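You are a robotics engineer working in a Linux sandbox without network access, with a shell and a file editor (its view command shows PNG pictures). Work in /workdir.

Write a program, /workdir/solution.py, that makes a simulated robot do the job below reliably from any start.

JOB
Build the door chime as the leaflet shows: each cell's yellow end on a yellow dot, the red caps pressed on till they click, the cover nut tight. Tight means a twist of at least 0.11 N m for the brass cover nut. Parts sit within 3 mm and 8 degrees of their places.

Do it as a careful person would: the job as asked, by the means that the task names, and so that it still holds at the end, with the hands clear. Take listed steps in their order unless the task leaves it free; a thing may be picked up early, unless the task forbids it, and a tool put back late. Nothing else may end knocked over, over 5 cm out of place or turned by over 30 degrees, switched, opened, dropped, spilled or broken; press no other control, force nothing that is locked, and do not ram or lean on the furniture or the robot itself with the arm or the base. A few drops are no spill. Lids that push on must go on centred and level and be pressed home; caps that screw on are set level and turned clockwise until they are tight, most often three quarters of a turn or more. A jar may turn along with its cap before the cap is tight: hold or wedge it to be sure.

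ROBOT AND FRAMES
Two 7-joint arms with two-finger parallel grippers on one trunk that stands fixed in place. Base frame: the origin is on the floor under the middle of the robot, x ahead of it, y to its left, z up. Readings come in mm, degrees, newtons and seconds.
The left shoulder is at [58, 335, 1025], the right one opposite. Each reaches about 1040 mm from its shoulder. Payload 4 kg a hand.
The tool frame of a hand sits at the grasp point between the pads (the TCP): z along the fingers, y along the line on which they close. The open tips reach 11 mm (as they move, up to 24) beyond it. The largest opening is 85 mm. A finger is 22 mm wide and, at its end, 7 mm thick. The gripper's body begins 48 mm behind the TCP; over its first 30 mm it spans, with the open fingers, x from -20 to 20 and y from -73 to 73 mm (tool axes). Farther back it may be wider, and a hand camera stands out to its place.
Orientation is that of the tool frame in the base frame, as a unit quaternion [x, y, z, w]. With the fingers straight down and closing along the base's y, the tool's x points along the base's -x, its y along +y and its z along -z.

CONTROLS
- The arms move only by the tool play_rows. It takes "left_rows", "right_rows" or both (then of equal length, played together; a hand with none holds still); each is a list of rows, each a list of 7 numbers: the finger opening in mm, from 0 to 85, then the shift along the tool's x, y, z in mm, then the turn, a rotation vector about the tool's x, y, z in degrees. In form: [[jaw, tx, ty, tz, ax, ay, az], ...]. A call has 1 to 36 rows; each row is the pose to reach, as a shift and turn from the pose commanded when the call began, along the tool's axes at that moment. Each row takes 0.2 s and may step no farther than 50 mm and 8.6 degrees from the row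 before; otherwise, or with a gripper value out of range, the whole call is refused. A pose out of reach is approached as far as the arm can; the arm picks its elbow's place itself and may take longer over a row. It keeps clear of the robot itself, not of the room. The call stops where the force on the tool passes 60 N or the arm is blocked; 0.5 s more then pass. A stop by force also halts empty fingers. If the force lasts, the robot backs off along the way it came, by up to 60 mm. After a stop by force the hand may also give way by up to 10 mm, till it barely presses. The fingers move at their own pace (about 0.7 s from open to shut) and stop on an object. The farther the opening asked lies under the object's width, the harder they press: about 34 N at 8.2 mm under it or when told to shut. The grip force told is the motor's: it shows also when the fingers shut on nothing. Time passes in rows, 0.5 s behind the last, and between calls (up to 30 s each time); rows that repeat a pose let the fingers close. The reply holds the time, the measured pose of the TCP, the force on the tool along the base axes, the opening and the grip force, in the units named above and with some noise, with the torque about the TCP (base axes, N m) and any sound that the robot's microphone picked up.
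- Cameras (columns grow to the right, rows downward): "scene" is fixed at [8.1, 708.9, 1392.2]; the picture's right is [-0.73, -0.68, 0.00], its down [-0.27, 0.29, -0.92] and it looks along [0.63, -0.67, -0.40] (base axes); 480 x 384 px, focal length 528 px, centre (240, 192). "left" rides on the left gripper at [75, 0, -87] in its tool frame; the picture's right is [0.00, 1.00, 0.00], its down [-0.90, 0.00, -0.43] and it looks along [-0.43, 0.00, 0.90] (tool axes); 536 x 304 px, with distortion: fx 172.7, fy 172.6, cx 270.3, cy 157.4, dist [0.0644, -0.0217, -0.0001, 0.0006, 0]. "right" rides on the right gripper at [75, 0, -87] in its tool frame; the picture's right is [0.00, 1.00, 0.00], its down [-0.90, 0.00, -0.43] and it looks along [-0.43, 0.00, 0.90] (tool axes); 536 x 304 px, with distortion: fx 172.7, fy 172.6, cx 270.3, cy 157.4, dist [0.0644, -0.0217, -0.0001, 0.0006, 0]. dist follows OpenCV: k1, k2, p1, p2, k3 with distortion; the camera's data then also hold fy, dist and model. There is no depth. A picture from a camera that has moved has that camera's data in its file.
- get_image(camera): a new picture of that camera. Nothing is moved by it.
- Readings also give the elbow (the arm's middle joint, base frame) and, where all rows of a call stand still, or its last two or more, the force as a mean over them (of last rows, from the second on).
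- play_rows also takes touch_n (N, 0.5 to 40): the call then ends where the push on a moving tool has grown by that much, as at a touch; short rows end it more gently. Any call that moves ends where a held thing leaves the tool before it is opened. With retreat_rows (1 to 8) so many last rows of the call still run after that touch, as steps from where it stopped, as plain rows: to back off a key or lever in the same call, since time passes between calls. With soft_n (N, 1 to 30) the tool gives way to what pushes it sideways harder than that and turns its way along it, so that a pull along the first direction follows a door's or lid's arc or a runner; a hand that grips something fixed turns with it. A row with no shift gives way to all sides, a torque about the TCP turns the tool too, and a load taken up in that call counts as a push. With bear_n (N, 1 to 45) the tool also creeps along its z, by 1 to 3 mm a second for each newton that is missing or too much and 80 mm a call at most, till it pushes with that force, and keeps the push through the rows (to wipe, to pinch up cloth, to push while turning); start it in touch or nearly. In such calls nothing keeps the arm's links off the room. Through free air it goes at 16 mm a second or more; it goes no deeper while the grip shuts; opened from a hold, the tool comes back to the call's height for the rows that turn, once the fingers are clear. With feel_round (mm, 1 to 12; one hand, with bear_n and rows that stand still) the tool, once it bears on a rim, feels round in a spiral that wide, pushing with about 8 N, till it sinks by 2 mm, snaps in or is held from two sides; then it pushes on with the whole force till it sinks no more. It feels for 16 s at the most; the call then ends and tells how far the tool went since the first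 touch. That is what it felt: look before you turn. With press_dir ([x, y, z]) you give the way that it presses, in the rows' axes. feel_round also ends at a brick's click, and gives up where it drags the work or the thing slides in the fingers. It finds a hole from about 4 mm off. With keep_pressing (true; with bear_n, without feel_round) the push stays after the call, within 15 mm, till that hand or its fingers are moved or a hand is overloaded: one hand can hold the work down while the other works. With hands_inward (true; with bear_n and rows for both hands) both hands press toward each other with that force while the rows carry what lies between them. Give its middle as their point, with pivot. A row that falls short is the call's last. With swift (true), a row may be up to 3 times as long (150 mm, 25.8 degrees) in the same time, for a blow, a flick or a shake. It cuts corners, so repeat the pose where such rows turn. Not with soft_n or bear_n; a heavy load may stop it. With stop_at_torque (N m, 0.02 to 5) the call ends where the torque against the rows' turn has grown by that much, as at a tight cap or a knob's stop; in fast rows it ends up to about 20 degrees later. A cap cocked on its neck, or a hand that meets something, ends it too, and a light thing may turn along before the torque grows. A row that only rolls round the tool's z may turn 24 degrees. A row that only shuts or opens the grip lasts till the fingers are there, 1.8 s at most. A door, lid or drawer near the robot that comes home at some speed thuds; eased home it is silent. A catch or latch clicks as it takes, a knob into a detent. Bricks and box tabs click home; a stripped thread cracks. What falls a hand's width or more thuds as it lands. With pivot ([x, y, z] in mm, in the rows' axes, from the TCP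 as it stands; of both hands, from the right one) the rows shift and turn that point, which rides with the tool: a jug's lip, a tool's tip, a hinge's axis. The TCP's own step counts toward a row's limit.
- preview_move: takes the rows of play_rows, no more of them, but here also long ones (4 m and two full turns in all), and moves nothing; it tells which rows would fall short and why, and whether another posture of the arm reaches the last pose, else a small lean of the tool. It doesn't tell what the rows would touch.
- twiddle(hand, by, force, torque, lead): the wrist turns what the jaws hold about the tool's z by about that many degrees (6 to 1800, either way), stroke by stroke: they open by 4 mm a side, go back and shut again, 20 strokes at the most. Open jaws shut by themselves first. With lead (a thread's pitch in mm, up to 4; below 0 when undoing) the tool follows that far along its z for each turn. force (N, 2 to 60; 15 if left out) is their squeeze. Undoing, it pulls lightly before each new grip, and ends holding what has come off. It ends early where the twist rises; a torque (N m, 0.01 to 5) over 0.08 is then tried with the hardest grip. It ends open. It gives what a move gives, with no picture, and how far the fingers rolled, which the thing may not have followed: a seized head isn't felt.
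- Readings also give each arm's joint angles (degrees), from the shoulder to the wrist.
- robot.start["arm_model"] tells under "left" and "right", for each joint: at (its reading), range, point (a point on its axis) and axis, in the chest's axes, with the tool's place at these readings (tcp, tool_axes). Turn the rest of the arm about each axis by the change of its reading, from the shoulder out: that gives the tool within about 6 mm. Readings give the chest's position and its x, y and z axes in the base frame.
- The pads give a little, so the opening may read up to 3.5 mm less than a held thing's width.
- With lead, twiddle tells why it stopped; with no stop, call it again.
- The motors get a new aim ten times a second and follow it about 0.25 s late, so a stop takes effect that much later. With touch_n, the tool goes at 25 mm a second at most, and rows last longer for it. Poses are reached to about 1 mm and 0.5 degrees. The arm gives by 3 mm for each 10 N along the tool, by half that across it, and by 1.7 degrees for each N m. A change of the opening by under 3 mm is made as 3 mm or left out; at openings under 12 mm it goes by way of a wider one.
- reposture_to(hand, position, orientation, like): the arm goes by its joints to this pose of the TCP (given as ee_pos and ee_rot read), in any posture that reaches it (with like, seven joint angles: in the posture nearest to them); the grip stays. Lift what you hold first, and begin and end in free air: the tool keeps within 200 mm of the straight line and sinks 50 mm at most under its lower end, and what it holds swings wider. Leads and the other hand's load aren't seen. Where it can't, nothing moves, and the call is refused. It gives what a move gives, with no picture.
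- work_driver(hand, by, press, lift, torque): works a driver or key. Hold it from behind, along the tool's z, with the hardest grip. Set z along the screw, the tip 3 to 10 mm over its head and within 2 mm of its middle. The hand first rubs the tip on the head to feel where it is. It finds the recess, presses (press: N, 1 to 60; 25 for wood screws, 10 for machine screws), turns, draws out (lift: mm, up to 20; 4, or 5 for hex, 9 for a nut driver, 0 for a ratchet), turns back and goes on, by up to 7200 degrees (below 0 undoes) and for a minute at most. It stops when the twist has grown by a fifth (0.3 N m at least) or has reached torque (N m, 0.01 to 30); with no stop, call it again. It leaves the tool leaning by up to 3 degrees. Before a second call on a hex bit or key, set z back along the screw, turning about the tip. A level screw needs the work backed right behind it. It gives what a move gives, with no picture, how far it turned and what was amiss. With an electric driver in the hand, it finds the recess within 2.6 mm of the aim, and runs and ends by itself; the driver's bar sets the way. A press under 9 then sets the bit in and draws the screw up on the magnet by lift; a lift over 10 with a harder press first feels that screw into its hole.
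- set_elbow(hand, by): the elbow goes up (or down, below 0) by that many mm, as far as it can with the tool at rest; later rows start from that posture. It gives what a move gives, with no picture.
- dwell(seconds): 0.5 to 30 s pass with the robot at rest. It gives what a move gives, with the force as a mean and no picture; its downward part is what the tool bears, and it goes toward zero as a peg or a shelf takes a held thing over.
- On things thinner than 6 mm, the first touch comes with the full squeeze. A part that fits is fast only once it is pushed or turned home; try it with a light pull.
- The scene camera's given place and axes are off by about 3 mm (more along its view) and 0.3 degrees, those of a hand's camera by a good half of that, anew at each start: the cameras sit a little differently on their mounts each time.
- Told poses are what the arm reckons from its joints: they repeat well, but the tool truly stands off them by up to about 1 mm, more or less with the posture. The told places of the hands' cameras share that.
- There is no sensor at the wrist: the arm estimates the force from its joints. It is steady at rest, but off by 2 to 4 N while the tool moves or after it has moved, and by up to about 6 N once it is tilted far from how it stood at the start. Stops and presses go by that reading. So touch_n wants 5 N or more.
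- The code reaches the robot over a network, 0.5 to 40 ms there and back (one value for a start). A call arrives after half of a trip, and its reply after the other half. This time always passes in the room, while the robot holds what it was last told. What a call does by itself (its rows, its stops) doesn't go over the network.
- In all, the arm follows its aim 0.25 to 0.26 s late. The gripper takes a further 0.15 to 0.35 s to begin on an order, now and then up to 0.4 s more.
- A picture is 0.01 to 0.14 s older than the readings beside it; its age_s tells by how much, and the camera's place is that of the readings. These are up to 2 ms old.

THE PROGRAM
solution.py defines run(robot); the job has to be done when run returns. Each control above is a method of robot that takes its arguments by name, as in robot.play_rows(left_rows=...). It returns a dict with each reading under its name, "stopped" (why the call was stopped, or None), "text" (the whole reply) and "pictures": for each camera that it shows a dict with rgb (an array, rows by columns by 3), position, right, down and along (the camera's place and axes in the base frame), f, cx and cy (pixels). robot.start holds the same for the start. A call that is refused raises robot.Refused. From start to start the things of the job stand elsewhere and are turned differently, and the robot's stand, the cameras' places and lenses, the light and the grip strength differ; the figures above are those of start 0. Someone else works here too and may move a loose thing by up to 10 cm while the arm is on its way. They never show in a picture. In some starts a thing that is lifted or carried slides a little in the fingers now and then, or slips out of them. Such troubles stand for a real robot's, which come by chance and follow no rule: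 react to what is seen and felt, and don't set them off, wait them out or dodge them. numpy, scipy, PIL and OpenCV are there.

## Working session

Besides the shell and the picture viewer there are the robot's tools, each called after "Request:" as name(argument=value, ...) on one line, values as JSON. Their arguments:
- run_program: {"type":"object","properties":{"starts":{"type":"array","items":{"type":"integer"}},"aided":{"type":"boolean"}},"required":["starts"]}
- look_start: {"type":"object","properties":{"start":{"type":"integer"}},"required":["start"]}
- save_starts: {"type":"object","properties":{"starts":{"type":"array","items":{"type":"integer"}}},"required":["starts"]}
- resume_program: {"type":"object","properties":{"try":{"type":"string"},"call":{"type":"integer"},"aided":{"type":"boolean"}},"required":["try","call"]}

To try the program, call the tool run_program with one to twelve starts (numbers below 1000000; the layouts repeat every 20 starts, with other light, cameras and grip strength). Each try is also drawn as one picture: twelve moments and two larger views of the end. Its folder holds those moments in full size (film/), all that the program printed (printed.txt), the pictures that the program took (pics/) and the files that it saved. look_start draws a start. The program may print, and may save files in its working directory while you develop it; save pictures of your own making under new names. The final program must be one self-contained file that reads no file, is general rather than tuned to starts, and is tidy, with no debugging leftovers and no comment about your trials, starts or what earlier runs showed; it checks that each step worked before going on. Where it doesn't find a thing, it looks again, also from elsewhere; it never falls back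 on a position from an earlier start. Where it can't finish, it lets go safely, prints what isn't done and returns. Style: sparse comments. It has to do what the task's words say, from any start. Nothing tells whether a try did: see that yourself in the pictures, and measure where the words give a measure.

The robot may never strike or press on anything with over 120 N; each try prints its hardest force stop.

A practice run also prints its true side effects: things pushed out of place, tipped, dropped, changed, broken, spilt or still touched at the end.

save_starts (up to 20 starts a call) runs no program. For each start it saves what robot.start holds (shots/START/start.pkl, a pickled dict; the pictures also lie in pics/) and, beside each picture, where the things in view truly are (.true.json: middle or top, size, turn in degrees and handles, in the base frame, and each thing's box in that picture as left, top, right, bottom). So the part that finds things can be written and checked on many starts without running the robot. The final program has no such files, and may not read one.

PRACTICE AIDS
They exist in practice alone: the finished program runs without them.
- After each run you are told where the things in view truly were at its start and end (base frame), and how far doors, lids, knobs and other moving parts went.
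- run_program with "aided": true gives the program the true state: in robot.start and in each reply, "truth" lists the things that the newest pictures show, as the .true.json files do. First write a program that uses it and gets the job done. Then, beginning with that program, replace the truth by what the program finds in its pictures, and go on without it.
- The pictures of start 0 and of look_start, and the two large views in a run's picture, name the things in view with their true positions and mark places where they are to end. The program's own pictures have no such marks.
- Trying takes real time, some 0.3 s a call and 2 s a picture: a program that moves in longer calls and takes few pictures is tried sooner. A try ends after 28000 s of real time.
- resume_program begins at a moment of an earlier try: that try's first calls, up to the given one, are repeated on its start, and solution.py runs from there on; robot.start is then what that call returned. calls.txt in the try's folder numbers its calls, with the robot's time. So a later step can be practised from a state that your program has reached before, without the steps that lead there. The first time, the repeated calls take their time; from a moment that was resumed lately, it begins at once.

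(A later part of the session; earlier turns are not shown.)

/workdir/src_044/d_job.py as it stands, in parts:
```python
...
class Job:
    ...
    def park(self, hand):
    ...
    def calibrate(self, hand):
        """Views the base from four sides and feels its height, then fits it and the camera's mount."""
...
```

```bash
cd /workdir && python3 - <<'E'
import cv2,numpy as np
ims=[cv2.imread(f'runs/044_start{s}/pics/{n}_right.png') for s in (104,109) for n in ('004','006')]
cv2.imwrite('mine/o.png',np.vstack([np.hstack(ims[:2]),np.hstack(ims[2:])]))
E
cat src/b_parts.py; cat t6.py | head -30
```

```text
# ---------------------------------------------------------------- the kit

PLATE_TOP, BED_TOP, COLLAR_TOP, PIN_TOP, STUD_TOP = 8.0, 11.0, 14.0, 36.0, 59.3
CRADLES = (-72.0, -44.0, -16.0, 12.0)
DOT_Y = 18.5
PINS = ((-56.0, 45.0), (56.0, 45.0), (-40.0, -45.0), (40.0, -45.0))
STUD_X = 58.0


@dataclass(eq=False)
class Part:
    name: str
    size: tuple          # length, width, height
    shape: list          # convex solids, each with the tint that shows its outline
    patch: tuple         # what is searched for: material, length, width, x, z, margin
    marks: tuple = ()    # materials that show at points on its top
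    period: int = 360    # the turn after which it looks the same, 0 if round
    rest: float = 0.0    # the height of the rack on which it is laid out
    tips: float = 1.5    # where the fingertips go, over its underside
    width: float = 14.0  # what the fingers then span
    spare: float = 3.0   # by how much that may be more
    grip_x: float = 0.0
    squeeze: float = 9.0                      # how far under its width the fingers are sent
    play: tuple = (2, 0.3, 0, 0, 0, 0)        # how it may be off in the fingers
    held: list = None                         # its shape there, if the fingers hide much of it

    @property
    def turns(self):
        return range(0, 360, 180 if self.period else 15)

    @property
    def opening(self):
        return self.width + self.spare + 7

    def grip(self, yaw, pitch, roll=0):
        """A hand's pose, in the part's frame, as it holds the part."""
        tips = pose(self.grip_x, 0, self.tips + 11 * np.abs(np.sin(np.radians([pitch, roll]))).sum(), yaw)
        return tips @ pitched(-pitch) @ rolled(roll) @ pose(z=tip_reach(self.width))


def holes(diameter, x, z, tint):
    return [(cylinder(diameter, z, z, side * x), tint) for side in (-1, 1)]


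def tone_bar(name, length, x):
    return Part(name, (length, 20, 4), [(box(length, 20, 4, 4), "brass")] + holes(6.5, x, 4, "not brass"),
                ("brass", length, 20, 0, 4, 4), period=180, rest=12, tips=-1.5, width=20,
                play=(2, 0.5, 1, 1, 2, 1))


PLATE = Part("base", (230, 125, 8), [(rounded(230, 125, 0, PLATE_TOP, 1.5), "white")],
             ("white", 230, 125, 0, 6, 8), period=180)
CELL = Part("cell", (50, 14.2, 14.2), [(rod(13.1, -24.3, 24.3, 7.1), "cell")],
            ("green", 34, 14, -8, 7, 6), (("yellow", [(15, 0, 14), (20, 0, 14)]),),
            rest=5.4, tips=3.5, width=14.2)
CLAMP = Part("clamp", (158, 14, 9), [(box(158, 14, 3.5, 9), "blue")],
             ("blue", 158, 14, 0, 7, 6), period=180, rest=12, tips=1.5, play=(2, 0.5, 0.3, 0.3, 1, 1))
COIL = Part("coil", (62, 28, 30),
            [(box(33, 25.5, 29, 29), "red")] + [(rod(4, 21 * end, 31 * end, 19.5), "white") for end in (-1, 1)],
            ("orange", 28, 28, 0, 22, 12), period=180, tips=17, width=26, play=(2, 0.3, 2, 0, 0, 0),
            held=[(box(32, 25.5, 28, 28), "not dark")])
GROMMET = Part("grommet", (14, 14, 10), [(cylinder(13, 0.5, 9.5), "dark")],
               ("dark", 14, 14, 0, 5, 7), period=0, squeeze=5)
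LONG_BAR = tone_bar("long bar", 190, 56)
SHORT_BAR = tone_bar("short bar", 156, 40)
CAP = Part("cap", (14, 14, 12), [(np.vstack([cylinder(13, 0, 11), cylinder(11, 12, 12)]), "red")],
           ("red", 14, 14, 0, 6, 8), period=0)
COVER = Part("cover", (230, 125, 51),
             [(rounded(95.5, 24, 36, 51, 2.5, -26), "light")]
             + [(box(3.75, 25.75, 39, 39, 12 * i - 89.5, y), "dark") for i in range(16) for y in (-39, 39)],
             ("white", 95, 24, -26, 48, 10),
             (("brown", [(x, y, 39) for x in (40, 75, 105) for y in (-18, 18)]),
              ("brown", [(-100, y, 39) for y in (-18, 0, 18)])), tips=41, width=24, grip_x=-5,
             play=(2, 2, 1, 3, 2, 1))
NUT = Part("nut", (22, 22, 14), [(cylinder(22.3, 14, 14), "brass"), (cylinder(6, 14, 14), "not brass")],
           ("brass", 22, 22, 0, 14, 6), period=0, tips=4, width=22)

# For a part in any pose: its solids, each with the materials that show where it is.
BODIES = {CELL: [(rod(13.1, -24.3, 9.5, 7.1), "green"), (rod(13.1, 9.5, 24.3, 7.1), "brass")],
          CLAMP: [(box(158, 14, 3.5, 9), "blue")],
          COIL: [(box(33, 25.5, 12, 29), "orange", "red"), (box(40, 28, 0, 12), "grey")]
          + [(box(3.5, 28, 12, 30, x), "grey") for x in (-18.25, 18.25)],
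          GROMMET: [(cylinder(13, 0.5, 9.5), "dark")],
          LONG_BAR: [(box(190, 20, 0, 4), "brass")],
          SHORT_BAR: [(box(156, 20, 0, 4), "brass")],
          CAP: [(cylinder(13, 0, 11.5), "red")],
          COVER: [(box(230, 125, 0, 39), "brown", "dark"), (box(95, 24, 39, 51, -26), "white")],
          NUT: [(cylinder(22, 4, 14), "brass"), (cylinder(12, 0, 4), "brass")]}
LOOKALIKES = {CAP: (COIL,), GROMMET: (COIL, COVER), COIL: (CAP, COVER), LONG_BAR: (SHORT_BAR,), SHORT_BAR: (LONG_BAR,)}


def solids_of(part, T, margin=2.0):
    length, width, height = part.size
    return apply(T, box(length + 2 * margin, width + 2 * margin, 0, height + margin))


# ---------------------------------------------------------------- finding things

def patch_scores(like, seen, length, width, margin, pitch):
    """How well a rectangle along the map's rows is filled, and its surroundings are not."""
    def mean(l, w, x=0.0, y=0.0):
        size = (int(l / pitch) | 1, int(w / pitch) | 1)
        value = (cv2.blur(like, size) + 0.03) / (cv2.blur(seen, size) + 0.06)
        return np.roll(value, (-round(y / pitch), -round(x / pitch)), (0, 1))

    end = min(0.7 * width, length / 3)
    inner = [mean(0.7 * length, 0.7 * width)]
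    if length > 1.5 * width:
        inner += [mean(end, 0.7 * width, s * (length - end - 4) / 2) for s in (-1, 1)]
    outer = [mean(6, width, s * (length / 2 + margin + 3)) for s in (-1, 1)]
    outer += [mean(length, 6, 0, s * (width / 2 + margin + 3)) for s in (-1, 1)]
    whole = mean(length + 2, width + 2)
    return 0.6 * (np.min(inner, axis=0) - np.max(outer, axis=0)) + 0.4 * whole


def candidates(view, part, centre, radius):
    """For each place around centre where the part's patch shows, the rough poses it may have."""
    material, length, width, x, z, margin = part.patch
    pitch = 2.0 if width < 50 else 4.0
    n = int((radius + length / 2 + 20) / pitch)
    X, Y = np.meshgrid(*[np.arange(-n, n + 1) * pitch] * 2)
    colour, seen = view.colours_at(np.dstack([X, Y, np.full_like(X, z)]) + centre)
    maps = np.dstack([likeness(colour, material) * seen, seen]).astype(np.float32)
    best, turn = np.zeros(X.shape, np.float32), np.zeros(X.shape)
    for yaw in np.arange(0, 180, max(3, 500 // length)) if length > width else [0]:
        M = cv2.getRotationMatrix2D((n, n), float(yaw), 1)
        turned = cv2.warpAffine(maps, M, X.shape)
        score = patch_scores(*cv2.split(turned), length, width, margin, pitch)
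        score = cv2.warpAffine(score, M, X.shape, flags=cv2.WARP_INVERSE_MAP)
        turn[score > best] = yaw
        best = np.maximum(best, score)
    best[np.hypot(X, Y) > radius] = 0
    found = []
    while best.max() > 0.45 and len(found) < 8:
        k = np.unravel_index(best.argmax(), best.shape)
        flips = range(0, part.period or 1, 180 if length > width else 20)
        found.append([pose(*centre + [X[k], Y[k], 0], turn[k] + flip) @ pose(-x) for flip in flips])
        best[np.hypot(X - X[k], Y - Y[k]) < max(width, 0.3 * length)] = 0
    return found


def share(view, material, points):
    """How much the points that are in sight look like the material; 0.5 if none is."""
    colour, seen = view.colours_at(np.asarray(points)[None])
    return float(likeness(colour, material)[seen].mean()) if seen.any() else 0.5


def shows(view, part, T):
    """Whether the part's colours show where they would if it were at T."""
    material, length, width, x, z, _ = part.patch
    patch = np.vstack([box(k * length, width / 2, z, z, x) for k in (0.4, 0.5, 0.6)])
    return all(share(view, material, apply(T, points)) > 0.4 for material, points in ((material, patch), *part.marks))


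def lying(views, part, T, reach=6, rise=0.0):
    spread = [6, 6, rise, 0, 0, 6 if part.period else 0]
    if part is COVER:
        T, reach = Fit(views, part.shape[:1], T, spread, 2 * reach).pose, 2
    return Fit(views, part.shape, T, spread, reach)


def sightings(view, part, centre, radius):
    """The fits of this part that the view shows lying around centre, and at its height."""
    fits = []
    for poses in candidates(view, part, centre, radius):
        tried = [fit for fit in (lying([view], part, T, 4) for T in poses) if fit.score > 0.35
                 and all(share(view, material, apply(fit.pose, points)) > 0.4 for material, points in part.marks)]
        fits += sorted(tried, key=lambda fit: fit.score)[-1:]
    return fits


class Skin:
    """Tells how well a part's outside, in many poses at once, covers its materials in the views."""

    def __init__(self, views, part):
        self.views, self.part, self.patches = views, part, []
        # Brass shines: it shows its own colour only where it faces up.
        self.lit = (0.35, 0.7) if part.patch[0] == "brass" else (-3, -2)
        self.gain = 10 if part is NUT else 4
        random = np.random.default_rng(0)
        hulls = [ConvexHull(solid - [0, 0, part.size[2] / 2]) for solid, *_ in BODIES[part]]
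        step = sum(hull.area for hull in hulls) / (120 * len(hulls))
        for hull, (_, *materials) in zip(hulls, BODIES[part]):
            facets = hull.points[hull.simplices]
            areas = np.linalg.norm(np.cross(*(facets[:, i] - facets[:, 0] for i in (1, 2))), axis=1) / 2
            k = np.searchsorted(np.cumsum(areas), np.arange(step / 2, areas.sum(), step))
            points, normals = (facets[k] * random.dirichlet([1, 1, 1], len(k))[..., None]).sum(1), hull.equations[k, :3]
            probes = np.c_[points + normals / 2, np.ones(len(k))]
            outside = np.all([(probes @ other.equations.T).max(1) > 0 for other in hulls], axis=0)
            likes = [np.max([likeness(view.colour, material) for material in materials], axis=0) for view in views]
            maps = [cv2.GaussianBlur(np.where(view.clear, like - 0.4, -0.05), (0, 0), 0.8)
                    for view, like in zip(views, likes)]
            self.patches.append((points[outside], normals[outside], maps))

    def at(self, points, patch=0):
        maps = self.patches[patch][2]
        return np.array([view.sample(image, view.project(points)) for view, image in zip(self.views, maps)])

    def covers(self, places, turns):
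        rays = np.array([view.eye - places for view in self.views])
        rays = np.einsum("vni,nij->vnj", rays / np.linalg.norm(rays, axis=2, keepdims=True), turns)
        main, *others = (
            (np.maximum(rays @ normals.T, 0) * ramp(turns[:, 2] @ normals.T, *self.lit)
             * self.at(points @ turns.transpose(0, 2, 1) + places[:, None], i)).sum(2)
            for i, (points, normals, _) in enumerate(self.patches))
        # Other materials count only as far as the main one shows; an upturned coil shows little of it.
        total = main + np.minimum(sum(others), np.maximum(10 * main.max(0) if self.part is COIL else 2 * main, 0))
        # A view may be spoilt by glare, or by something in front of the part.
        return np.maximum(self.gain * total / sum(len(patch[0]) for patch in self.patches), -0.1).mean(0)


def rough_pose(views, part, centre, radius):
    """A random search for the pose, however tilted, in which the part covers most of its colours."""
    skin, random = Skin(views, part), np.random.default_rng(0)
    corners = np.vstack([points for points, *_ in skin.patches])

    def score(x):
        turns = Rotation.from_euler("xyz", x[:, 3:], degrees=True).as_matrix()
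        value = skin.covers(x[:, :3], turns)
        if not part.period:
            value -= 0.6 * (skin.at(x[:, None, :3] + cylinder(part.width + 18, 0, 0)[::4]).mean((0, 2)) + 0.4)
        lowest = x[:, 2] + (turns[:, 2] @ corners.T).min(1)
        return value - (np.abs(x[:, 4]) > 50) - 0.05 * np.maximum(centre[2] - 1 - lowest, 0)

    places = centre + [0, 0, 40] + random.uniform(-1, 1, (600, 500, 3)) * [radius, radius, 38]
    shown = skin.at(places)
    if part is COIL:
        shown = np.maximum(shown, skin.at(places, 1)) + shown.max(0)
    promise = (shown.mean(0) * random.uniform(0.5, 1, places.shape[:2])).ravel()
    places = places.reshape(-1, 3)[np.argsort(-promise)[:2000]].repeat(3, axis=0)
    x = np.c_[places, random.uniform(-1, 1, places.shape) * [25 if part is COVER else 180, 30, 180]]
    size = np.ptp(corners, axis=0)
    for noise in np.geomspace(2 + size[0] / 15, 0.3, 30):
        x = x[np.argsort(-score(x))[:60]]
        steps = random.normal(0, noise, (600, 6)) * np.r_[1, 1, 1, 100 / size[[1, 0, 0]]]
        steps[:, 3::2] += random.choice([0, 90, 180, -90], (600, 2), p=[0.85, 0.05, 0.05, 0.05])
        x = np.vstack([x, x.repeat(10, axis=0) + steps * (random.random((600, 6)) < 0.5)])
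    scores = score(x)
    x, y, z, roll, pitch, yaw = x[scores.argmax()]
    return pose(x, y, z, yaw) @ pitched(pitch) @ rolled(roll) @ pose(z=-part.size[2] / 2), scores.max()


def hollowness(views, T):
    """How much darker than its rim the middle of a cap's top looks, if the cap is at T."""
    darker, weights = [0.0], [0.05]
    for view in views:
        ray = view.eye - apply(T, [0, 0, 12])
        (middle, seen), (rim, _) = (view.colours_at(apply(T, cylinder(d, 11.5, 11.5))[None]) for d in (2, 9))
        darker.append(np.log(rim[..., 0].mean() / max(middle[..., 0].mean(), 0.01) + 0.01))
        weights.append(seen.all() * max(0, ray @ T[:3, 2] / np.linalg.norm(ray) - 0.1))
    return np.average(darker, weights=weights)


def boss_side(views, T):
    """For a nut on its side whose rim is centred at T: how much more brass shows beyond its -z face than its +z face."""
    boss = cylinder(10, 6.5, 8)
    boss = boss[boss[:, :2] @ T[2, :2] > 2]
    rays = [(view.eye - T[:3, 3]) / np.linalg.norm(view.eye - T[:3, 3]) for view in views]
    more = [share(view, "brass", apply(T, boss * [1, 1, -1])) - share(view, "brass", apply(T, boss)) for view in views]
    return np.average(more, weights=[np.exp(-(ray @ T[:3, 2] / 0.25) ** 2) for ray in rays])


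def refine_nut(views, T):
    """The nut's fit about its middle, from what faces up: its top, its underside and boss, or a strip of its rim."""
    face = pose(*T[:3, 3] + [0, 0, 7 if abs(T[2, 2]) < 0.8 else 5 + 2 * T[2, 2]])
    fits = [Fit(views, [(cylinder(22.3, z, z), "brass"), (cylinder(6, hole, hole), "dark")],
                face @ rolled(flip) @ pose(z=-z), [3, 3, 3, 3, 3, 0], 5) for z, hole, flip in ((7, 7, 0), (-3, -7, 180))]
    rim, middle = cylinder(22, -5, 5), pose(*T[:3, 3] + [0, 0, 2 * (abs(T[2, 2]) > 0.8)])
    strip, spread = [(rim[rim[:, 1] > 5], "brass")], [2, 2, 3, 0, 10, 0]
    starts = [Fit(views, strip, middle @ pose(yaw=yaw) @ rolled(90), spread, 4).pose for yaw in range(0, 180, 20)]
    fit = max((Fit(views, strip, P, spread, 3) for P in starts), key=lambda fit: fit.score)
    log("boss", boss_side(views, fit.pose))  #D
    fit.pose = fit.pose @ pitched(180 * (boss_side(views, fit.pose) < 0)) @ pose(z=-2)
    fits.append(fit)
    return max(fits, key=lambda fit: fit.score)


def refine(views, part, T):
    """The fit of a part that lies roughly at T. A round part stands on a face or lies on its side."""
    half = pose(z=part.size[2] / 2)
    shape = [(solid - half[:3, 3], tint) for solid, tint in part.shape]
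    T = T @ half
    if part is COIL and tilt_of(T) > 135:
        shape[0] = box(40, 28, -15, -15), "dark"
    if part is COIL or part is COVER:
        fit = Fit(views, shape, T, [2, 3, 3, 3, 3, 3], 4)
    elif part.period:
        T = T @ rolled(-roll_of(T))
        fit = Fit(views, shape, T, [2, 3, 3, 0, 3, 3], 4)
        if part is not CELL:
            shape[0] = BODIES[part][0][0] - half[:3, 3], shape[0][1]
            spread = [3, 5, 5, 10, 3, 3]
            starts = [Fit(views, shape, T @ rolled(roll), spread).pose for roll in (0, -60, 60, 90)]
            other = max((Fit(views, shape, P, spread, 4) for P in starts), key=lambda fit: fit.score)
            fit = other if other.score > fit.score + (0.13 if part is CLAMP else 0.05) else fit
    elif part is NUT:
        fit = refine_nut(views, T)
    else:
        T = pose(*T[:3, 3])
        fits = [Fit(views, shape, T @ pose(yaw=yaw) @ rolled(90), [3, 3, 3, 3, 10, 0], 4) for yaw in range(0, 180, 30)]
        fit = max([Fit(views, shape, T, [3, 3, 3, 3, 3, 0], 4)] + fits, key=lambda fit: fit.score)
    if part is CAP:
        ends = [hollowness(views, fit.pose @ rolled(flip) @ inv(half)) for flip in (0, 180)]
        log("ends", ends)  #D
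        if ends[0] > (0.25 if tilt_of(fit.pose) < 45 else ends[1]):
            fit.pose = fit.pose @ rolled(180)
    fit.pose = fit.pose @ inv(half)
    return fit


def locate(views, part, centre, radius):
    """The poses of parts of this kind that lie anyhow, and on anything, around centre."""
    for _ in range(1 if part.size[0] > 100 else 4):
        T, cover = rough_pose(views, part, centre, radius)
        if cover < (0.06 if part.size[0] > 60 else 0.1):
            break
        fit = refine(views, part, T)
        log("located", part.name, cover, fit.score, fit.support, apply(fit.pose, [0, 0, part.size[2] / 2]), tilt_of(fit.pose))  #D
        if fit.score > 0.3 and cover + fit.score > (0.62 if part is GROMMET else 0.5):
            yield fit.pose
        views = [view.without([solids_of(part, T)]) for view in views]


def fit_mount(views, T):
    """The camera's offset on its mount and the plate's pose that agree best with all views, and how well."""
    spread = np.array([2.5, 2.5, 4, 0.2, 0.2, 0.2, 5, 5, 0.1, 0.1, 0.1, 3, 0.3])
    x = np.zeros(13)

    def placed(x):
        for view in views:
            view.place(x[:6])
        return T @ twist(x[6:12])

    def misses(x):
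        at = placed(x)
        return np.concatenate([((view.project(apply(at, points)) - seen) * normals).sum(1) + x[12]
                               for view, (points, normals, seen, _) in zip(views, edges)])

    for span in (8, 6, 4, 2, 1.5, 1.5):
        edges = [find_edges(view, PLATE.shape, placed(x), span) for view in views]
        x, _ = solve(misses, np.concatenate([e[3] for e in edges]), x, np.zeros(13), spread, max(0.5, span - 1))
    at = placed(x)
    at = pose(*at[:3, 3], yaw_of(at))
    return x[:6], at, min(Fit([view], PLATE.shape, at, np.zeros(6), 2).score for view in views)
import glob,pickle,time,sys
for f in sorted(glob.glob('src/[abcd]_*.py')): exec(compile(open(f).read(),f,'exec'))
from tile import tile
np.set_printoptions(precision=2,suppress=True,linewidth=200)
def log(*a): print(*a)
def load(run,n,mount=None):
    d=pickle.load(open(sorted(glob.glob(f'runs/{run}*'),key=len)[0]+f'/v{n:03d}.pkl','rb')); p=d['picture']; p['rgb']=cv2.imdecode(np.frombuffer(p['rgb'],np.uint8),1)
    v=View(p,d['mount'] if mount is None else mount,d['tool'],d['gap'],d['wood']); v.d=d; v.n=n; v.C=d['chime']; return v
def draw(v,items=(),sc=2,reach=1.5,mask=True):
    im=cv2.resize(v.rgb[...,::-1].astype(np.uint8),None,fx=sc,fy=sc,interpolation=cv2.INTER_CUBIC)
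    if mask:
        cs,_=cv2.findContours(cv2.resize(v.clear,None,fx=sc,fy=sc,interpolation=cv2.INTER_NEAREST),cv2.RETR_LIST,cv2.CHAIN_APPROX_NONE); cv2.drawContours(im,cs,-1,(255,0,255),1)
    for shape,T in items:
        p,n,ed,w=find_edges(v,shape,T,reach); uv=v.project(apply(T,p))
        for a,b,k in zip(uv,ed,w):
            ok=np.linalg.norm(a-b)<.7 and k>.2
            cv2.circle(im,tuple(np.round((a+.5)*sc-.5).astype(int)),1 if sc>2 else 0,(0,255,0) if ok else (0,0,255),-1)
    return np.ascontiguousarray(im[::-1,::-1])
if __name__=='__main__':
    run=sys.argv[1]; sc=float(sys.argv[2]); cols=int(sys.argv[3]); ns=[int(a) for a in sys.argv[4:]]
    cv2.imwrite('mine/o.png',tile([draw(load(run,n),sc=sc,mask=False) for n in ns],cols,1,ns))
```

View /workdir/mine/o.png

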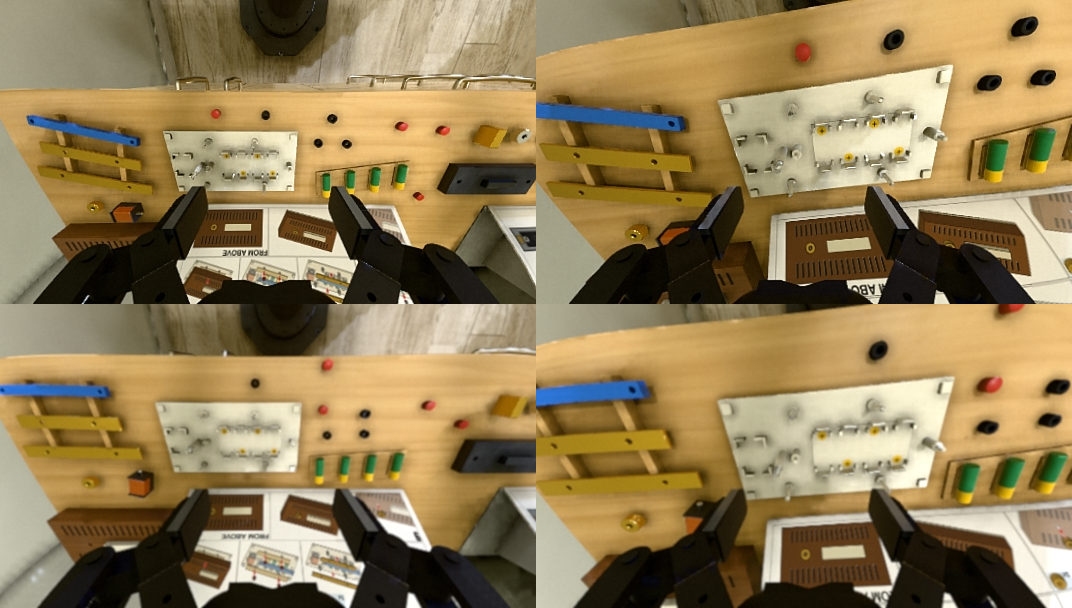

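```bash
cd /workdir && cat build.sh && cat src/z_debug.py && sed -n 560,831p src/d_job.py
```

```text
#!/bin/bash
# ./build.sh [final] [extra.py]
cd /workdir
if [ "$1" = final ]; then cat src/a_*.py src/b_*.py src/c_*.py src/d_*.py | grep -v '#D$' | sed -E 's/^    (.*)  #F$/\1/' > solution.py
else cat src/a_*.py src/b_*.py src/c_*.py src/d_*.py src/z_debug.py $@ > solution.py; fi
python3 -m py_compile solution.py && wc -l solution.py


import pickle, time, sys
np.set_printoptions(precision=2, suppress=True, linewidth=220)
_t0 = time.time(); _n = [0, 0]; TAG = ['']; _f = open('log.txt', 'w')
def log(*a):
    print(f"[{time.time() - _t0:4.0f} c{_n[1]}]", *[round(float(x), 2) if isinstance(x, (float, np.floating)) else x for x in a], file=_f); _f.flush()
def keep(hand, reply, view):
    _n[0] += 1; _n[1] += 1
    d = dict(picture=reply["pictures"][hand.side], mount=hand.mount, tool=view.tool, gap=view.gap, wood=hand.wood, side=hand.side, chime=hand.chime, tag=TAG[0], truth=reply.get('truth'))
    d['picture'] = dict(d['picture']); d['picture']['rgb'] = cv2.imencode('.png', np.ascontiguousarray(d['picture']['rgb']))[1].tobytes()
    pickle.dump(d, open(f"v{_n[0]:03d}.pkl", "wb")); view.n = _n[0]
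    log(f"  view {_n[0]} {hand.side} {TAG[0]}")
def trace(hand, goal, reply, options):
    _n[1] += 1
    C = hand.chime if hand.chime is not None else np.eye(4)
    sound = [l for l in reply["text"].split("\n") if ':' not in l or not l.startswith(('time', 'left', 'right', 'chest', 'head pan', 'stops so far'))]
    log(f"    {hand.side[0]} at", (inv(C) @ hand.at)[:3, 3], f"yaw {yaw_of(hand.at):.0f} tilt {tilt_of(hand.at):.1f} err", C[:3, :3].T @ (hand.at[:3, 3] - goal[:3, 3]), "F", C[:3, :3].T @ hand.force, "gap", hand.gap, hand.squeeze,
        f"j {' '.join('%.0f' % a for a in reply[hand.side + '_joint angles'])} spl {hand.splay():.0f}", options or '', ' | '.join(s[:200].replace('the force on the tool changed by as much as was asked; the commanded pose now lies on the row\'s line, as far along as the tool got', 'TOUCH') for s in sound))
OFF = {}

STATE = None
import io, base64, zlib
class _P(pickle.Pickler):
    def persistent_id(self, o):
        if isinstance(o, Part): return o.name
        if o is _robot[0]: return 'robot'
        if o is Hand: return 'Hand'
class _U(pickle.Unpickler):
    def persistent_load(self, n): return _robot[0] if n == 'robot' else Hand if n == 'Hand' else next(p for p in KIT if p.name == n)
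_robot = [None]
def dump(job, left):
    _robot[0] = job.robot
    d = {k: v for k, v in vars(job).items() if k not in ('left', 'right', 'active', 'robot')}
    f = io.BytesIO(); _P(f).dump((left, d, vars(job.left), vars(job.right), job.active and job.active.side, list(_n)))
    open(f'state{_n[1]}.bin', 'wb').write(f.getvalue())
def restore(job):
    if STATE is None: return 0
    _robot[0] = job.robot
    left, d, l, r, a, n = _U(io.BytesIO(zlib.decompress(base64.b64decode(STATE)))).load()
    vars(job).update(d); vars(job.left).update(l); vars(job.right).update(r); job.active = a and getattr(job, a); _n[:] = n
    return left
_read0, _init0 = Hand.read, Hand.__init__
def _init(self, robot, side):
    if STATE is None: return _init0(self, robot, side)
    self.robot = robot
Hand.__init__ = _init
                views, T = self.inspect(part, place, radius)
                if T is None:
                    return False
                if apart(T, place) > 60:
                    place, radius = T, 60
                    continue
                self.measured = self.resting(views, part, T)
                if self.measured is not None:
                    self.loose[part].insert(0, self.measured)
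                    return True
                seat = self.seat_under(part, T)
                if seat is not None and self.press(self.active, part, seat):
                    return True
                if part is CELL and self.seat_under(part, T @ pose(yaw=180)) is not None:
                    raise Failure("a cell is stuck in a cradle the wrong way round")
                self.retrieve(self.active, part, T)
            place, radius = self.active.at, 170
        raise Failure(f"a {part.name} lies where it cannot be got at")

    # ------------------------------------------------------------ putting it in

    def track(self, hand, view):
        """Follows the base, which stands loose. Returns how far it has moved, None if it is not seen."""
        view = view.without([solids_of(hand.load, hand.at @ inv(hand.grip))] if hand.load else [])
        top, last = (PLATE, hand.chime) if self.needed[COVER] else (COVER, hand.chime @ COVER_SEAT)

        def measure(T):
            if top is COVER:
                return max(Fit([view], COVER.shape, T, [3, 3, 1, 0, 0, 1.5], 2), lying([view], COVER, T, 5, 1),
                           key=lambda fit: fit.score)
            solids = [solids_of(part, T @ seat) for part, seat in self.built]
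            return Fit([view.without(solids)], PLATE.shape, T, [3, 3, 0, 0, 0, 1.5], 7)

        fits = [measure(last)]
        log("chime", untwist(inv(last) @ fits[0].pose)[[0, 1, 5]], fits[0].score, fits[0].support, fits[0].sigma[[0, 1, 5]])  #D
        if top is COVER:
            fits += [measure(aligned(T, last)) for poses in candidates(view, COVER, last[:3, 3], 130) for T in poses]
        elif fits[0].score < 0.85:
            tries = [measure(last @ pose(x, y)) for x, y in product(range(-105, 106, 15), repeat=2)]
            fits += [measure(measure(fit.pose).pose) for fit in sorted(tries, key=lambda fit: fit.support)[-12:]]
        fits = [fit for fit in fits if fit.score > 0.65 and fit.sigma[:2].max() < 0.4]
        if not fits:
            return None
        fit = max(fits, key=lambda fit: fit.score * fit.support)
        x, y, _, _, _, yaw = untwist(inv(hand.chime) @ fit.pose)
        for owner in (self, self.left, self.right):
            owner.chime = owner.chime @ pose(x, y, 0, yaw)
        return np.hypot(x, y) + abs(yaw)

    def watch(self, hand, H):
        """Looks at the base from over its middle, with the hand turned like H."""
        if hand.load is COVER:
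            self.travel(hand, raised(H, 55))
            TAG[0] = "offer cover"  #D
            return hand.look()
        yaw = yaw_of(inv(hand.chime) @ H)
        height = max(100, self.cruise(hand))
        for reach, up in ((40, 0), (40, 0), (20, 30), (0, 60), (40, 0)):
            self.travel(hand, hand.chime @ pose(0, reach * np.sin(np.radians(yaw)), height + up, yaw))
            TAG[0] = "offer " + (hand.load.name if hand.load else "")  #D
            view = hand.look()
            moved = self.track(hand, view)
            if moved is not None and moved < 10:
                return view
        raise Failure("the chime's base went out of sight")

    def check_grip(self, hand, view):
        """Measures how the part sits in the fingers. Tells whether that is still known well."""
        part, T = hand.load, hand.at @ inv(hand.grip)
        fit = Fit([view], part.held or part.shape, T, part.play, 4)
        shift = untwist(inv(T) @ fit.pose)
        log("held", shift, fit.score, fit.support, fit.sigma, shows(view, part, fit.pose))  #D
        plain = fit.support > 100 and fit.score > 0.6
        likely = fit.score > 0.3 and shows(view, part, fit.pose) and abs(shift).max() < (5 if part.period else 2)
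        if plain or likely:
            hand.grip = inv(fit.pose) @ hand.at
        return plain or likely

    def approach(self, hand, goal, entry):
        """Comes down in short steps, each of which corrects the last one's error."""
        over = raised(goal, entry + 9)
        hand.move(raised(over, max(0, hand.aim[2, 3] - over[2, 3])), over)
        for height in (6, 3.5, 1.5):
            hand.move(raised(goal, entry + height), step=3, rest=1)

    def tuck(self, hand, goal, seat):
        """Dips a cell's flat end into its cradle, draws it against the wall there and levels the cell."""
        end = hand.chime @ seat @ pose(-CELL.size[0] / 2)

        def at(shift, height, lean):
            return end @ twist([-shift, 0, height, 0, -lean, 0]) @ inv(end) @ goal

        self.approach(hand, at(-2, 0, 7), 9)
        hand.move(at(-2, 6, 7), step=2)
        if hand.at[2, 3] - at(-2, 6, 7)[2, 3] > 1.3:
            return None
        hand.move(at(1, 6, 7), at(1.3, 6.2, 3.5), at(1.6, 6.4, 0), at(2, 3, 0), step=1.2)
        return at(2, 0, 0)

    def lower(self, hand, goal):
        """Lowers the part, working it past an edge in small circles. Tells whether it went in."""
        _, inside, depth, push = SEATING[hand.load]
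        k = np.arange(1, 25)
        circles = np.interp(k, [0, 4, 20, 24], [0, 1, 1.8, 0]) * np.exp(1j * k * np.pi / 4)
        for again in range(3):
            if again:
                hand.move(*(pose(c.real, c.imag, height - 1.5 - n / 10) @ goal @ pose(yaw=0.5 * abs(c) * np.sin(2 * n))
                            for n, c in zip(k, circles)))
            hand.move(raised(goal, depth), step=2, touch_n=push)
            height = hand.at[2, 3] - goal[2, 3]
            log("DOWN" if height < inside else "STALL", hand.load.name, again, hand.chime[:3, :3].T @ (hand.at[:3, 3] - goal[:3, 3]), hand.force)  #D
            # A grommet that stays wedged on its pin would lift the base; let go, it drops home.
            if height < inside or again == 2 and hand.load is GROMMET and height < THREADED:
                hand.move(hand.at)
                return True
        return False

    def turned(self, hand, seat):
        """Of the ways round in which the held part fits its seat, the easiest for the hand."""
        yaws = {360: (0,), 180: (0, 180), 0: (90, 75, 105, 60, 120, -90)}[hand.load.period]

        def effort(S):
            H = hand.chime @ S @ hand.grip
            return hand.strain(H) + bool(hand.load.period) * abs(wrap(yaw_of(H) - yaw_of(hand.aim))) / 10

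        return min((seat @ pose(yaw=yaw) for yaw in yaws), key=effort)

    def insert(self, hand, seat):
        """Brings the held part into its seat, and tells whether it went in."""
        entry = SEATING[hand.load][0]
        seat = self.turned(hand, seat)
        for _ in range(3):
            if not self.check_grip(hand, self.watch(hand, hand.chime @ seat @ hand.grip)):
                break
            goal = hand.chime @ seat @ hand.grip
            goal = hand.chime @ pose(*OFF.get(hand.load.name, lambda: (0, 0))()) @ inv(hand.chime) @ goal  #D
            if hand.load is CELL:
                # Its cradle grips it, so once it is in there it cannot be lifted without the base.
                tucked = self.tuck(hand, goal, seat)
                if tucked is not None:
                    hand.move(raised(tucked, -6), step=2, touch_n=25)
                    log("DOWN cell", hand.chime[:3, :3].T @ (hand.at[:3, 3] - tucked[:3, 3]), hand.force)  #D
                    hand.move(hand.at)
                    return True
            else:
                self.approach(hand, goal, entry)
                if self.lower(hand, goal):
                    return True
            TAG[0] = "stall"; hand.look()  #D
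            hand.rise(entry + 5 + goal[2, 3] - hand.aim[2, 3], step=3)
        return False

    def push_home(self, hand, part, seat):
        """Presses on the part until it is down or clicks. Returns how far it then stands over its seat."""
        force = PRESSES[part][1]
        top = apply(hand.chime @ seat, [part.grip_x, 0, part.size[2]])
        over = hand.leaned(pose(*top + [0, 0, TIPS + 16], yaw_of(hand.aim)))
        self.travel(hand, over, jaw=8 if part is GROMMET else 0, rest=4)
        hand.move(raised(over, -23), step=2.5, touch_n=8)
        for pushed in range(0, 49, 6):
            height = apply(hand.at, [0, 0, -TIPS])[2] - 0.15 * tilt_of(over) - top[2]
            log("PRESSED", part.name, pushed, height, hand.force, hand.clicks)  #D
            down = hand.clicks or height < -2.5 if part is CAP else height < 0.1
            if down or hand.force[2] > force or pushed == 48 or hand.move(raised(hand.aim, -6), step=3, rest=1):
                break
        if hand.pinches():
            hand.set_jaw(18)
        hand.rise(pushed + 16 - min(height, 0), step=10)
        return height

    def press(self, hand, part, seat):
        """Presses a part home and ticks its step off. Tells whether it went home."""
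        for _ in range(3):
            height = self.push_home(hand, part, seat)
            if abs(height + 1) < PRESSES[part][0] + 1 or part is CAP and hand.clicks:
                self.needed[part] -= 1
                self.built.append((part, seat))
                self.todo = [step for step in self.todo if step[1] is not seat]
                return True
            if part not in (CELL, CAP) or height < -2.5:
                break
            self.watch(hand, hand.aim)
        log("NOT HOME", height)  #D
        if part in (CELL, CAP) and -2.5 < height < 5:
            # Partly in, it would lift the base with it if it were taken out.
            raise Failure(f"a {part.name} could not be pressed home")
        return False

    def attempt(self, part, seat):
        with suppress(Slipped):
            hand = self.fetch(part, seat)
            if hand is None:
                return
            if self.insert(hand, seat):
                hand.set_jaw(part.width + (4 if part.period else 8))
                hand.move(raised(hand.aim, 8), hand.leaned(raised(hand.aim, part.size[2] - part.tips + 16)), step=8)
                if self.press(hand, part, seat):
                    return
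        log("SLIPPED" if not self.active.load else "NOT IN", part.name)  #D
        self.recover(part, self.active.at)

    def install(self, part, seat):
        """Keeps at it until one more part of this kind is in."""
        count, shifts = self.needed[part], [-60, 60, 0]
        for _ in range(16):
            if self.loose[part]:
                self.attempt(part, seat)
            elif shifts:
                self.search(part, shifts.pop())
            if self.needed[part] < count:
                return
        raise Failure(f"the {part.name} did not go into its place" if self.loose[part] else f"no {part.name} was found")

    # ------------------------------------------------------------ the steps

    def tighten(self, hand):
        yaw = hand.bearing(hand.aim) + hand.sign * (150 + 50 * hand.sign)
        height = THREAD
        for _ in range(8):
            self.travel(hand, pose(*apply(hand.chime @ NUT_SEAT, [0, 0, 55]), yaw), jaw=32)
            TAG[0] = "nut"  #D
            self.track(hand, hand.look())
            goal = pose(*apply(hand.chime @ NUT_SEAT, [0, 0, NUT.tips + TIPS]), yaw)
            self.approach(hand, raised(goal, height), 10)
            self.touch(hand, raised(goal, height), step=3)
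            tight = hand.twiddle(720, TIGHT)
            height = float(np.clip(hand.at[2, 3] - goal[2, 3], 1, THREAD))
            hand.move(raised(hand.aim, 24), jaw=32, step=8)
            if tight:
                height = self.push_home(hand, NUT, NUT_SEAT)
                TAG[0] = "tight"; hand.move(raised(hand.aim, 10), jaw=32, rest=3); self.track(hand, hand.look())  #D
                if abs(height) < 2:
                    return
        raise Failure("the nut is not tight")

    def steps(self):
        """The parts and their seats, in the leaflet's order."""
        return ([(CELL, pose(x, 0, BED_TOP, 90 * side)) for x, side in zip(CRADLES, self.sides)]
                + [(CLAMP, pose(-30, 0, 26)), (COIL, pose(90, 0, PLATE_TOP, 90))]
                + [(GROMMET, pose(x, y, COLLAR_TOP)) for x, y in PINS]
                + [(LONG_BAR, pose(0, 45, 24)), (SHORT_BAR, pose(0, -45, 24))]
                + [(CAP, pose(x, y, 28)) for x, y in PINS]
                + [(COVER, COVER_SEAT), (NUT, raised(NUT_SEAT, THREAD))])

    def build(self):
        if not restore(self):  #D
            self.prepare()  #F
        while self.todo:
            log("STEP", self.todo[0][0].name); dump(self, 1)  #D
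            self.install(*self.todo[0])
        self.tighten(self.active)

    def finish(self):
        hand = self.active or self.right
        if hand.load:
            self.lay(hand, hand.origin)
        if hand.chime is not None:
            self.park(hand)


def run(robot):
    job = Job(robot)
    try:
        job.build()
        print("The chime is built.")
    except (Failure, Slipped, robot.Refused) as trouble:
        undone = [f"fit {count} x {part.name}" for part, count in job.needed.items() if count]
        print(f"Stopped: {trouble}. Not done: {', '.join(undone + ['tighten the nut'])}.")
    try:
        job.finish()
    except (Failure, Slipped, robot.Refused) as trouble:
        print(f"The hand could not be put aside: {trouble}.")
```

```bash
cd /workdir && cat > xprep.py <<'E'
def _b(self):
    self.park(self.left)
    self.calibrate(self.right)
Job.build = _b
E
./build.sh xprep.py
```

```text
1714 solution.py
```

Request:
run_program(starts=[104,109], aided=true)

```text
start 104: the program ran to its end; ended at 38 s after 14 calls; force stops 0; side effects: none; picture: runs/045_start104/film.png
truly, at the start (base frame, mm): rubber grommet middle [389.0, 36.0, 910.0], turned -134.0 degrees; green chime cell middle [499.0, 176.0, 917.0], turned -82.0 degrees; rubber grommet middle [383.0, -75.0, 910.0], turned 28.0 degrees; green chime cell middle [505.0, 131.0, 917.0], turned -82.0 degrees; rubber grommet middle [434.0, 68.0, 910.0], turned 109.0 degrees; green chime cell middle [512.0, 87.0, 917.0], turned -82.0 degrees; rubber grommet middle [433.0, 18.0, 910.0], turned -75.0 degrees; green chime cell middle [518.0, 42.0, 917.0], turned -82.0 degrees; long tone bar middle [506.0, -388.0, 919.0], turned -103.0 degrees; short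 tone bar middle [456.0, -376.0, 919.0], turned -103.0 degrees; blue cell clamp middle [409.0, -365.0, 921.0], turned -103.0 degrees; striker coil middle [580.0, -357.0, 920.0], turned -3.0 degrees; brown chime cover middle [685.0, -389.0, 930.0], turned -89.0 degrees; red push cap middle [403.0, 151.0, 911.0], turned 163.0 degrees; red push cap middle [547.0, 230.0, 911.0], turned 143.0 degrees; red push cap middle [410.0, 220.0, 911.0], turned -17.0 degrees
truly, at the end (base frame, mm): rubber grommet middle [389.0, 36.0, 910.0], turned -134.0 degrees; green chime cell middle [499.0, 176.0, 917.0], turned -82.0 degrees; rubber grommet middle [383.0, -75.0, 910.0], turned 28.0 degrees; green chime cell middle [505.0, 131.0, 917.0], turned -82.0 degrees; rubber grommet middle [434.0, 68.0, 910.0], turned 109.0 degrees; green chime cell middle [512.0, 87.0, 917.0], turned -82.0 degrees; rubber grommet middle [433.0, 18.0, 910.0], turned -75.0 degrees; green chime cell middle [518.0, 42.0, 917.0], turned -82.0 degrees; long tone bar middle [506.0, -388.0, 919.0], turned -103.0 degrees; short tone bar middle [456.0, -376.0, 919.0], turned -103.0 degrees; blue cell clamp middle [409.0, -365.0, 921.0], turned -103.0 degrees; striker coil middle [580.0, -357.0, 920.0], turned -3.0 degrees; brown chime cover middle [685.0, -389.0, 930.0], turned -89.0 degrees; red push cap middle [403.0, 151.0, 911.0], turned 163.0 degrees; red push cap middle [547.0, 230.0, 911.0], turned 143.0 degrees; red push cap middle [410.0, 220.0, 911.0], turned -17.0 degrees
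Stopped: the hand's way is blocked. Not done: fit 1 x cover, fit 1 x long bar, fit 1 x short bar, fit 1 x clamp, fit 1 x coil, fit 4 x cell, fit 4 x cap, fit 4 x grommet, fit 1 x nut, tighten the nut.

start 109: the program ran to its end; ended at 16 s after 13 calls; force stops 0; side effects: none; picture: runs/045_start109/film.png
truly, at the start (base frame, mm): rubber grommet middle [413.0, 91.0, 910.0], turned 77.0 degrees; green chime cell middle [471.0, 156.0, 917.0], turned -86.0 degrees; rubber grommet middle [379.0, 84.0, 910.0], turned -112.0 degrees; green chime cell middle [475.0, 111.0, 917.0], turned -86.0 degrees; rubber grommet middle [333.0, -93.0, 910.0], turned 102.0 degrees; green chime cell middle [478.0, 66.0, 917.0], turned -86.0 degrees; rubber grommet middle [415.0, 29.0, 910.0], turned 12.0 degrees; green chime cell middle [481.0, 22.0, 917.0], turned -86.0 degrees; long tone bar middle [443.0, -389.0, 919.0], turned -92.0 degrees; short tone bar middle [392.0, -387.0, 919.0], turned -92.0 degrees; blue cell clamp middle [344.0, -386.0, 921.0], turned -92.0 degrees; striker coil middle [506.0, -311.0, 920.0], turned 74.0 degrees; brown chime cover middle [637.0, -378.0, 930.0], turned -91.0 degrees; red push cap middle [398.0, 240.0, 911.0], turned 3.0 degrees; red push cap middle [310.0, 13.0, 911.0], turned 106.0 degrees; red push cap middle [368.0, 177.0, 911.0], turned -160.0 degrees
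truly, at the end (base frame, mm): rubber grommet middle [413.0, 91.0, 910.0], turned 77.0 degrees; green chime cell middle [471.0, 156.0, 917.0], turned -86.0 degrees; rubber grommet middle [379.0, 84.0, 910.0], turned -112.0 degrees; green chime cell middle [475.0, 111.0, 917.0], turned -86.0 degrees; rubber grommet middle [333.0, -93.0, 910.0], turned 102.0 degrees; green chime cell middle [478.0, 66.0, 917.0], turned -86.0 degrees; rubber grommet middle [415.0, 29.0, 910.0], turned 12.0 degrees; green chime cell middle [481.0, 22.0, 917.0], turned -86.0 degrees; long tone bar middle [443.0, -389.0, 919.0], turned -92.0 degrees; short tone bar middle [392.0, -387.0, 919.0], turned -92.0 degrees; blue cell clamp middle [344.0, -386.0, 921.0], turned -92.0 degrees; striker coil middle [506.0, -311.0, 920.0], turned 74.0 degrees; brown chime cover middle [637.0, -378.0, 930.0], turned -91.0 degrees; red push cap middle [398.0, 240.0, 911.0], turned 3.0 degrees; red push cap middle [310.0, 13.0, 911.0], turned 106.0 degrees; red push cap middle [368.0, 177.0, 911.0], turned -160.0 degrees
Stopped: the hand's way is blocked. Not done: fit 1 x cover, fit 1 x long bar, fit 1 x short bar, fit 1 x clamp, fit 1 x coil, fit 4 x cell, fit 4 x cap, fit 4 x grommet, fit 1 x nut, tighten the nut.
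The hand could not be put aside: the hand's way is blocked.
```

```bash
cd /workdir && cat runs/045_start104/log.txt | cut -c1-420; echo; cat runs/045_start109/log.txt | cut -c1-420
```

```text
[   2 c1]     l at [ 399.3  401.5 1104.7] yaw 41 tilt 0.4 err [-0.7  1.5  0. ] F [-0.6  1.6 -0.2] gap 85.0 0.1 j -12 5 1 91 -0 85 152 spl -0  
[   5 c2]     r at [ 400.2  -69.6 1113.9] yaw 0 tilt 0.0 err [ 0.2  0.4 -0.8] F [ 0.2 -0.5  0.2] gap 85.0 0.0 j -100 -41 -83 74 -43 107 -175 spl -200  
[   6 c3]   view 1 right 
[   8 c4]     r at [ 30.47   0.01 105.45] yaw -8 tilt 0.1 err [0.47 0.01 0.45] F [ 0.1 -0.5 -0.7] gap 85.0 0.0 j -116 -47 -89 86 -47 94 -164 spl -222  
[   9 c5]   view 2 right 
[  10 c6]     r at [ 30.27  -0.19 104.75] yaw -35 tilt 0.1 err [ 0.27 -0.19 -0.25] F [-0.6  0.3  1.7] gap 85.0 0.1 j -121 -67 -62 86 -66 118 -176 spl -245  
[  11 c7]     r at [ 31.57  -1.38 114.55] yaw -35 tilt 0.1 err [ 1.57 -1.38  9.55] F [-0.5  0.2  0.9] gap 85.0 0.0 j -121 -66 -61 85 -65 118 -175 spl -243 {'touch_n': 15} 
[  12 c8]     r at [ 33.87  -1.98 123.75] yaw -34 tilt 0.5 err [  2.22  42.7  -82.5 ] F [0.9 1.2 0.8] gap 85.0 0.1 j -121 -65 -62 85 -64 117 -175 spl -242 {'touch_n': 20} 
[  13 c9]     r at [ 34.68  -2.98 129.65] yaw -34 tilt 0.5 err [ 4.68 -2.98 24.65] F [ 0.5  0.5 -0.1] gap 85.0 0.0 j -121 -64 -61 84 -64 118 -175 spl -241 {'touch_n': 15} 
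[  14 c10]     r at [ 35.88  -3.48 137.65] yaw -33 tilt 1.0 err [-156.43   70.92  -58.6 ] F [0.6 0.8 0.1] gap 85.0 0.1 j -121 -63 -61 84 -64 118 -175 spl -241  
[  15 c11]     r at [ 37.18  -4.37 142.35] yaw -33 tilt 0.9 err [-155.13   70.02  -53.9 ] F [ 0.4  0.6 -0.6] gap 85.0 0.0 j -121 -62 -62 83 -63 118 -175 spl -240 {'touch_n': 15} 
[  17 c12]     r at [ 38.72 -25.07 175.25] yaw -32 tilt 1.2 err [  1.46  19.6  -31.  ] F [1.1 0.5 0.2] gap 85.0 0.1 j -118 -57 -62 82 -58 117 -175 spl -239 {'touch_n': 20} 
[  32 c13]     r at [ 38.62 -25.17 174.95] yaw -32 tilt 1.5 err [0. 0. 0.] F [ 0.4 -0.9  2. ] gap 85.0 0.1 j 14 14 -9 84 2 81 124 spl 14 FOLLOW 
[  39 c14]     r at [192.3  -74.   197.25] yaw -60 tilt 0.1 err [-0.   0.4  1. ] F [-0.9  0.2 -1. ] gap 85.0 0.0 j 1 4 1 92 0 85 121 spl 1 {'touch_n': 15} 

[   3 c1]     l at [ 399.6  399.6 1105.5] yaw 41 tilt 0.1 err [-0.4 -0.4  0.9] F [-0.8 -0.9 -1.3] gap 85.1 0.1 j 7 4 21 91 -2 85 153 spl -10  
[   6 c2]     r at [ 399.7  -69.7 1114.6] yaw -0 tilt 0.1 err [-0.3  0.3  0. ] F [ 1.4 -2.3  2.1] gap 85.1 0.0 j 85 41 101 77 -42 107 -176 spl -200  
[   7 c3]   view 1 right 
[   9 c4]     r at [ 30.34   0.16 105.01] yaw -5 tilt 0.4 err [0.34 0.16 0.01] F [0.8 0.  0.5] gap 85.1 0.0 j 78 43 98 98 -43 90 -161 spl -231  
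[  10 c5]   view 2 right 
[  12 c6]     r at [ 30.64  -0.34 104.51] yaw -40 tilt 0.3 err [ 0.64 -0.34 -0.49] F [ 1.2 -0.8 -0.2] gap 85.1 0.0 j 68 68 124 98 -60 117 -175 spl -262  
[  13 c7]     r at [ 32.14  -0.43 114.31] yaw -39 tilt 0.3 err [ 2.14 -0.43  9.31] F [ 0.5 -0.3 -0.6] gap 85.1 0.1 j 68 66 125 97 -59 118 -175 spl -260 {'touch_n': 15} 
[  14 c8]     r at [ 33.84  -1.33 124.01] yaw -39 tilt 0.3 err [  1.73  -8.79 -83.6 ] F [ 1.31 -1.6  -0.  ] gap 85.1 0.0 j 69 65 124 96 -58 118 -176 spl -259 {'touch_n': 20} 
[  15 c9]     r at [ 35.94  -1.72 129.51] yaw -39 tilt 0.8 err [ 5.94 -1.72 24.51] F [ 2.71 -1.89  0.5 ] gap 85.1 0.0 j 69 64 125 96 -57 118 -175 spl -259 {'touch_n': 15} 
[  15 c10]     r at [ 36.65  -3.12 136.71] yaw -38 tilt 0.9 err [-158.27   18.84  -60.9 ] F [ 2.   -1.29  1.1 ] gap 85.1 0.1 j 69 63 125 95 -57 118 -175 spl -258  
[  16 c11]     r at [ 38.05  -3.41 142.41] yaw -38 tilt 0.9 err [-156.87   18.54  -55.2 ] F [ 0.5 -0.8  0.6] gap 85.1 0.1 j 69 62 125 95 -56 118 -175 spl -256 {'touch_n': 15} 
[  17 c12]     r at [ 38.95  -3.51 146.91] yaw -38 tilt 1.3 err [  0.94 -11.   -60.7 ] F [ 1.2 -1.2  1. ] gap 85.1 0.1 j 69 62 125 94 -56 117 -175 spl -258 {'touch_n': 20} 
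[  18 c13]     r at [ 41.35  -4.2  155.21] yaw -38 tilt 1.3 err [-153.56   17.75  -42.4 ] F [ 1.5  -1.39 -0.3 ] gap 85.1 0.0 j 69 61 126 93 -55 118 -175 spl -256 {'touch_n': 15} 
```

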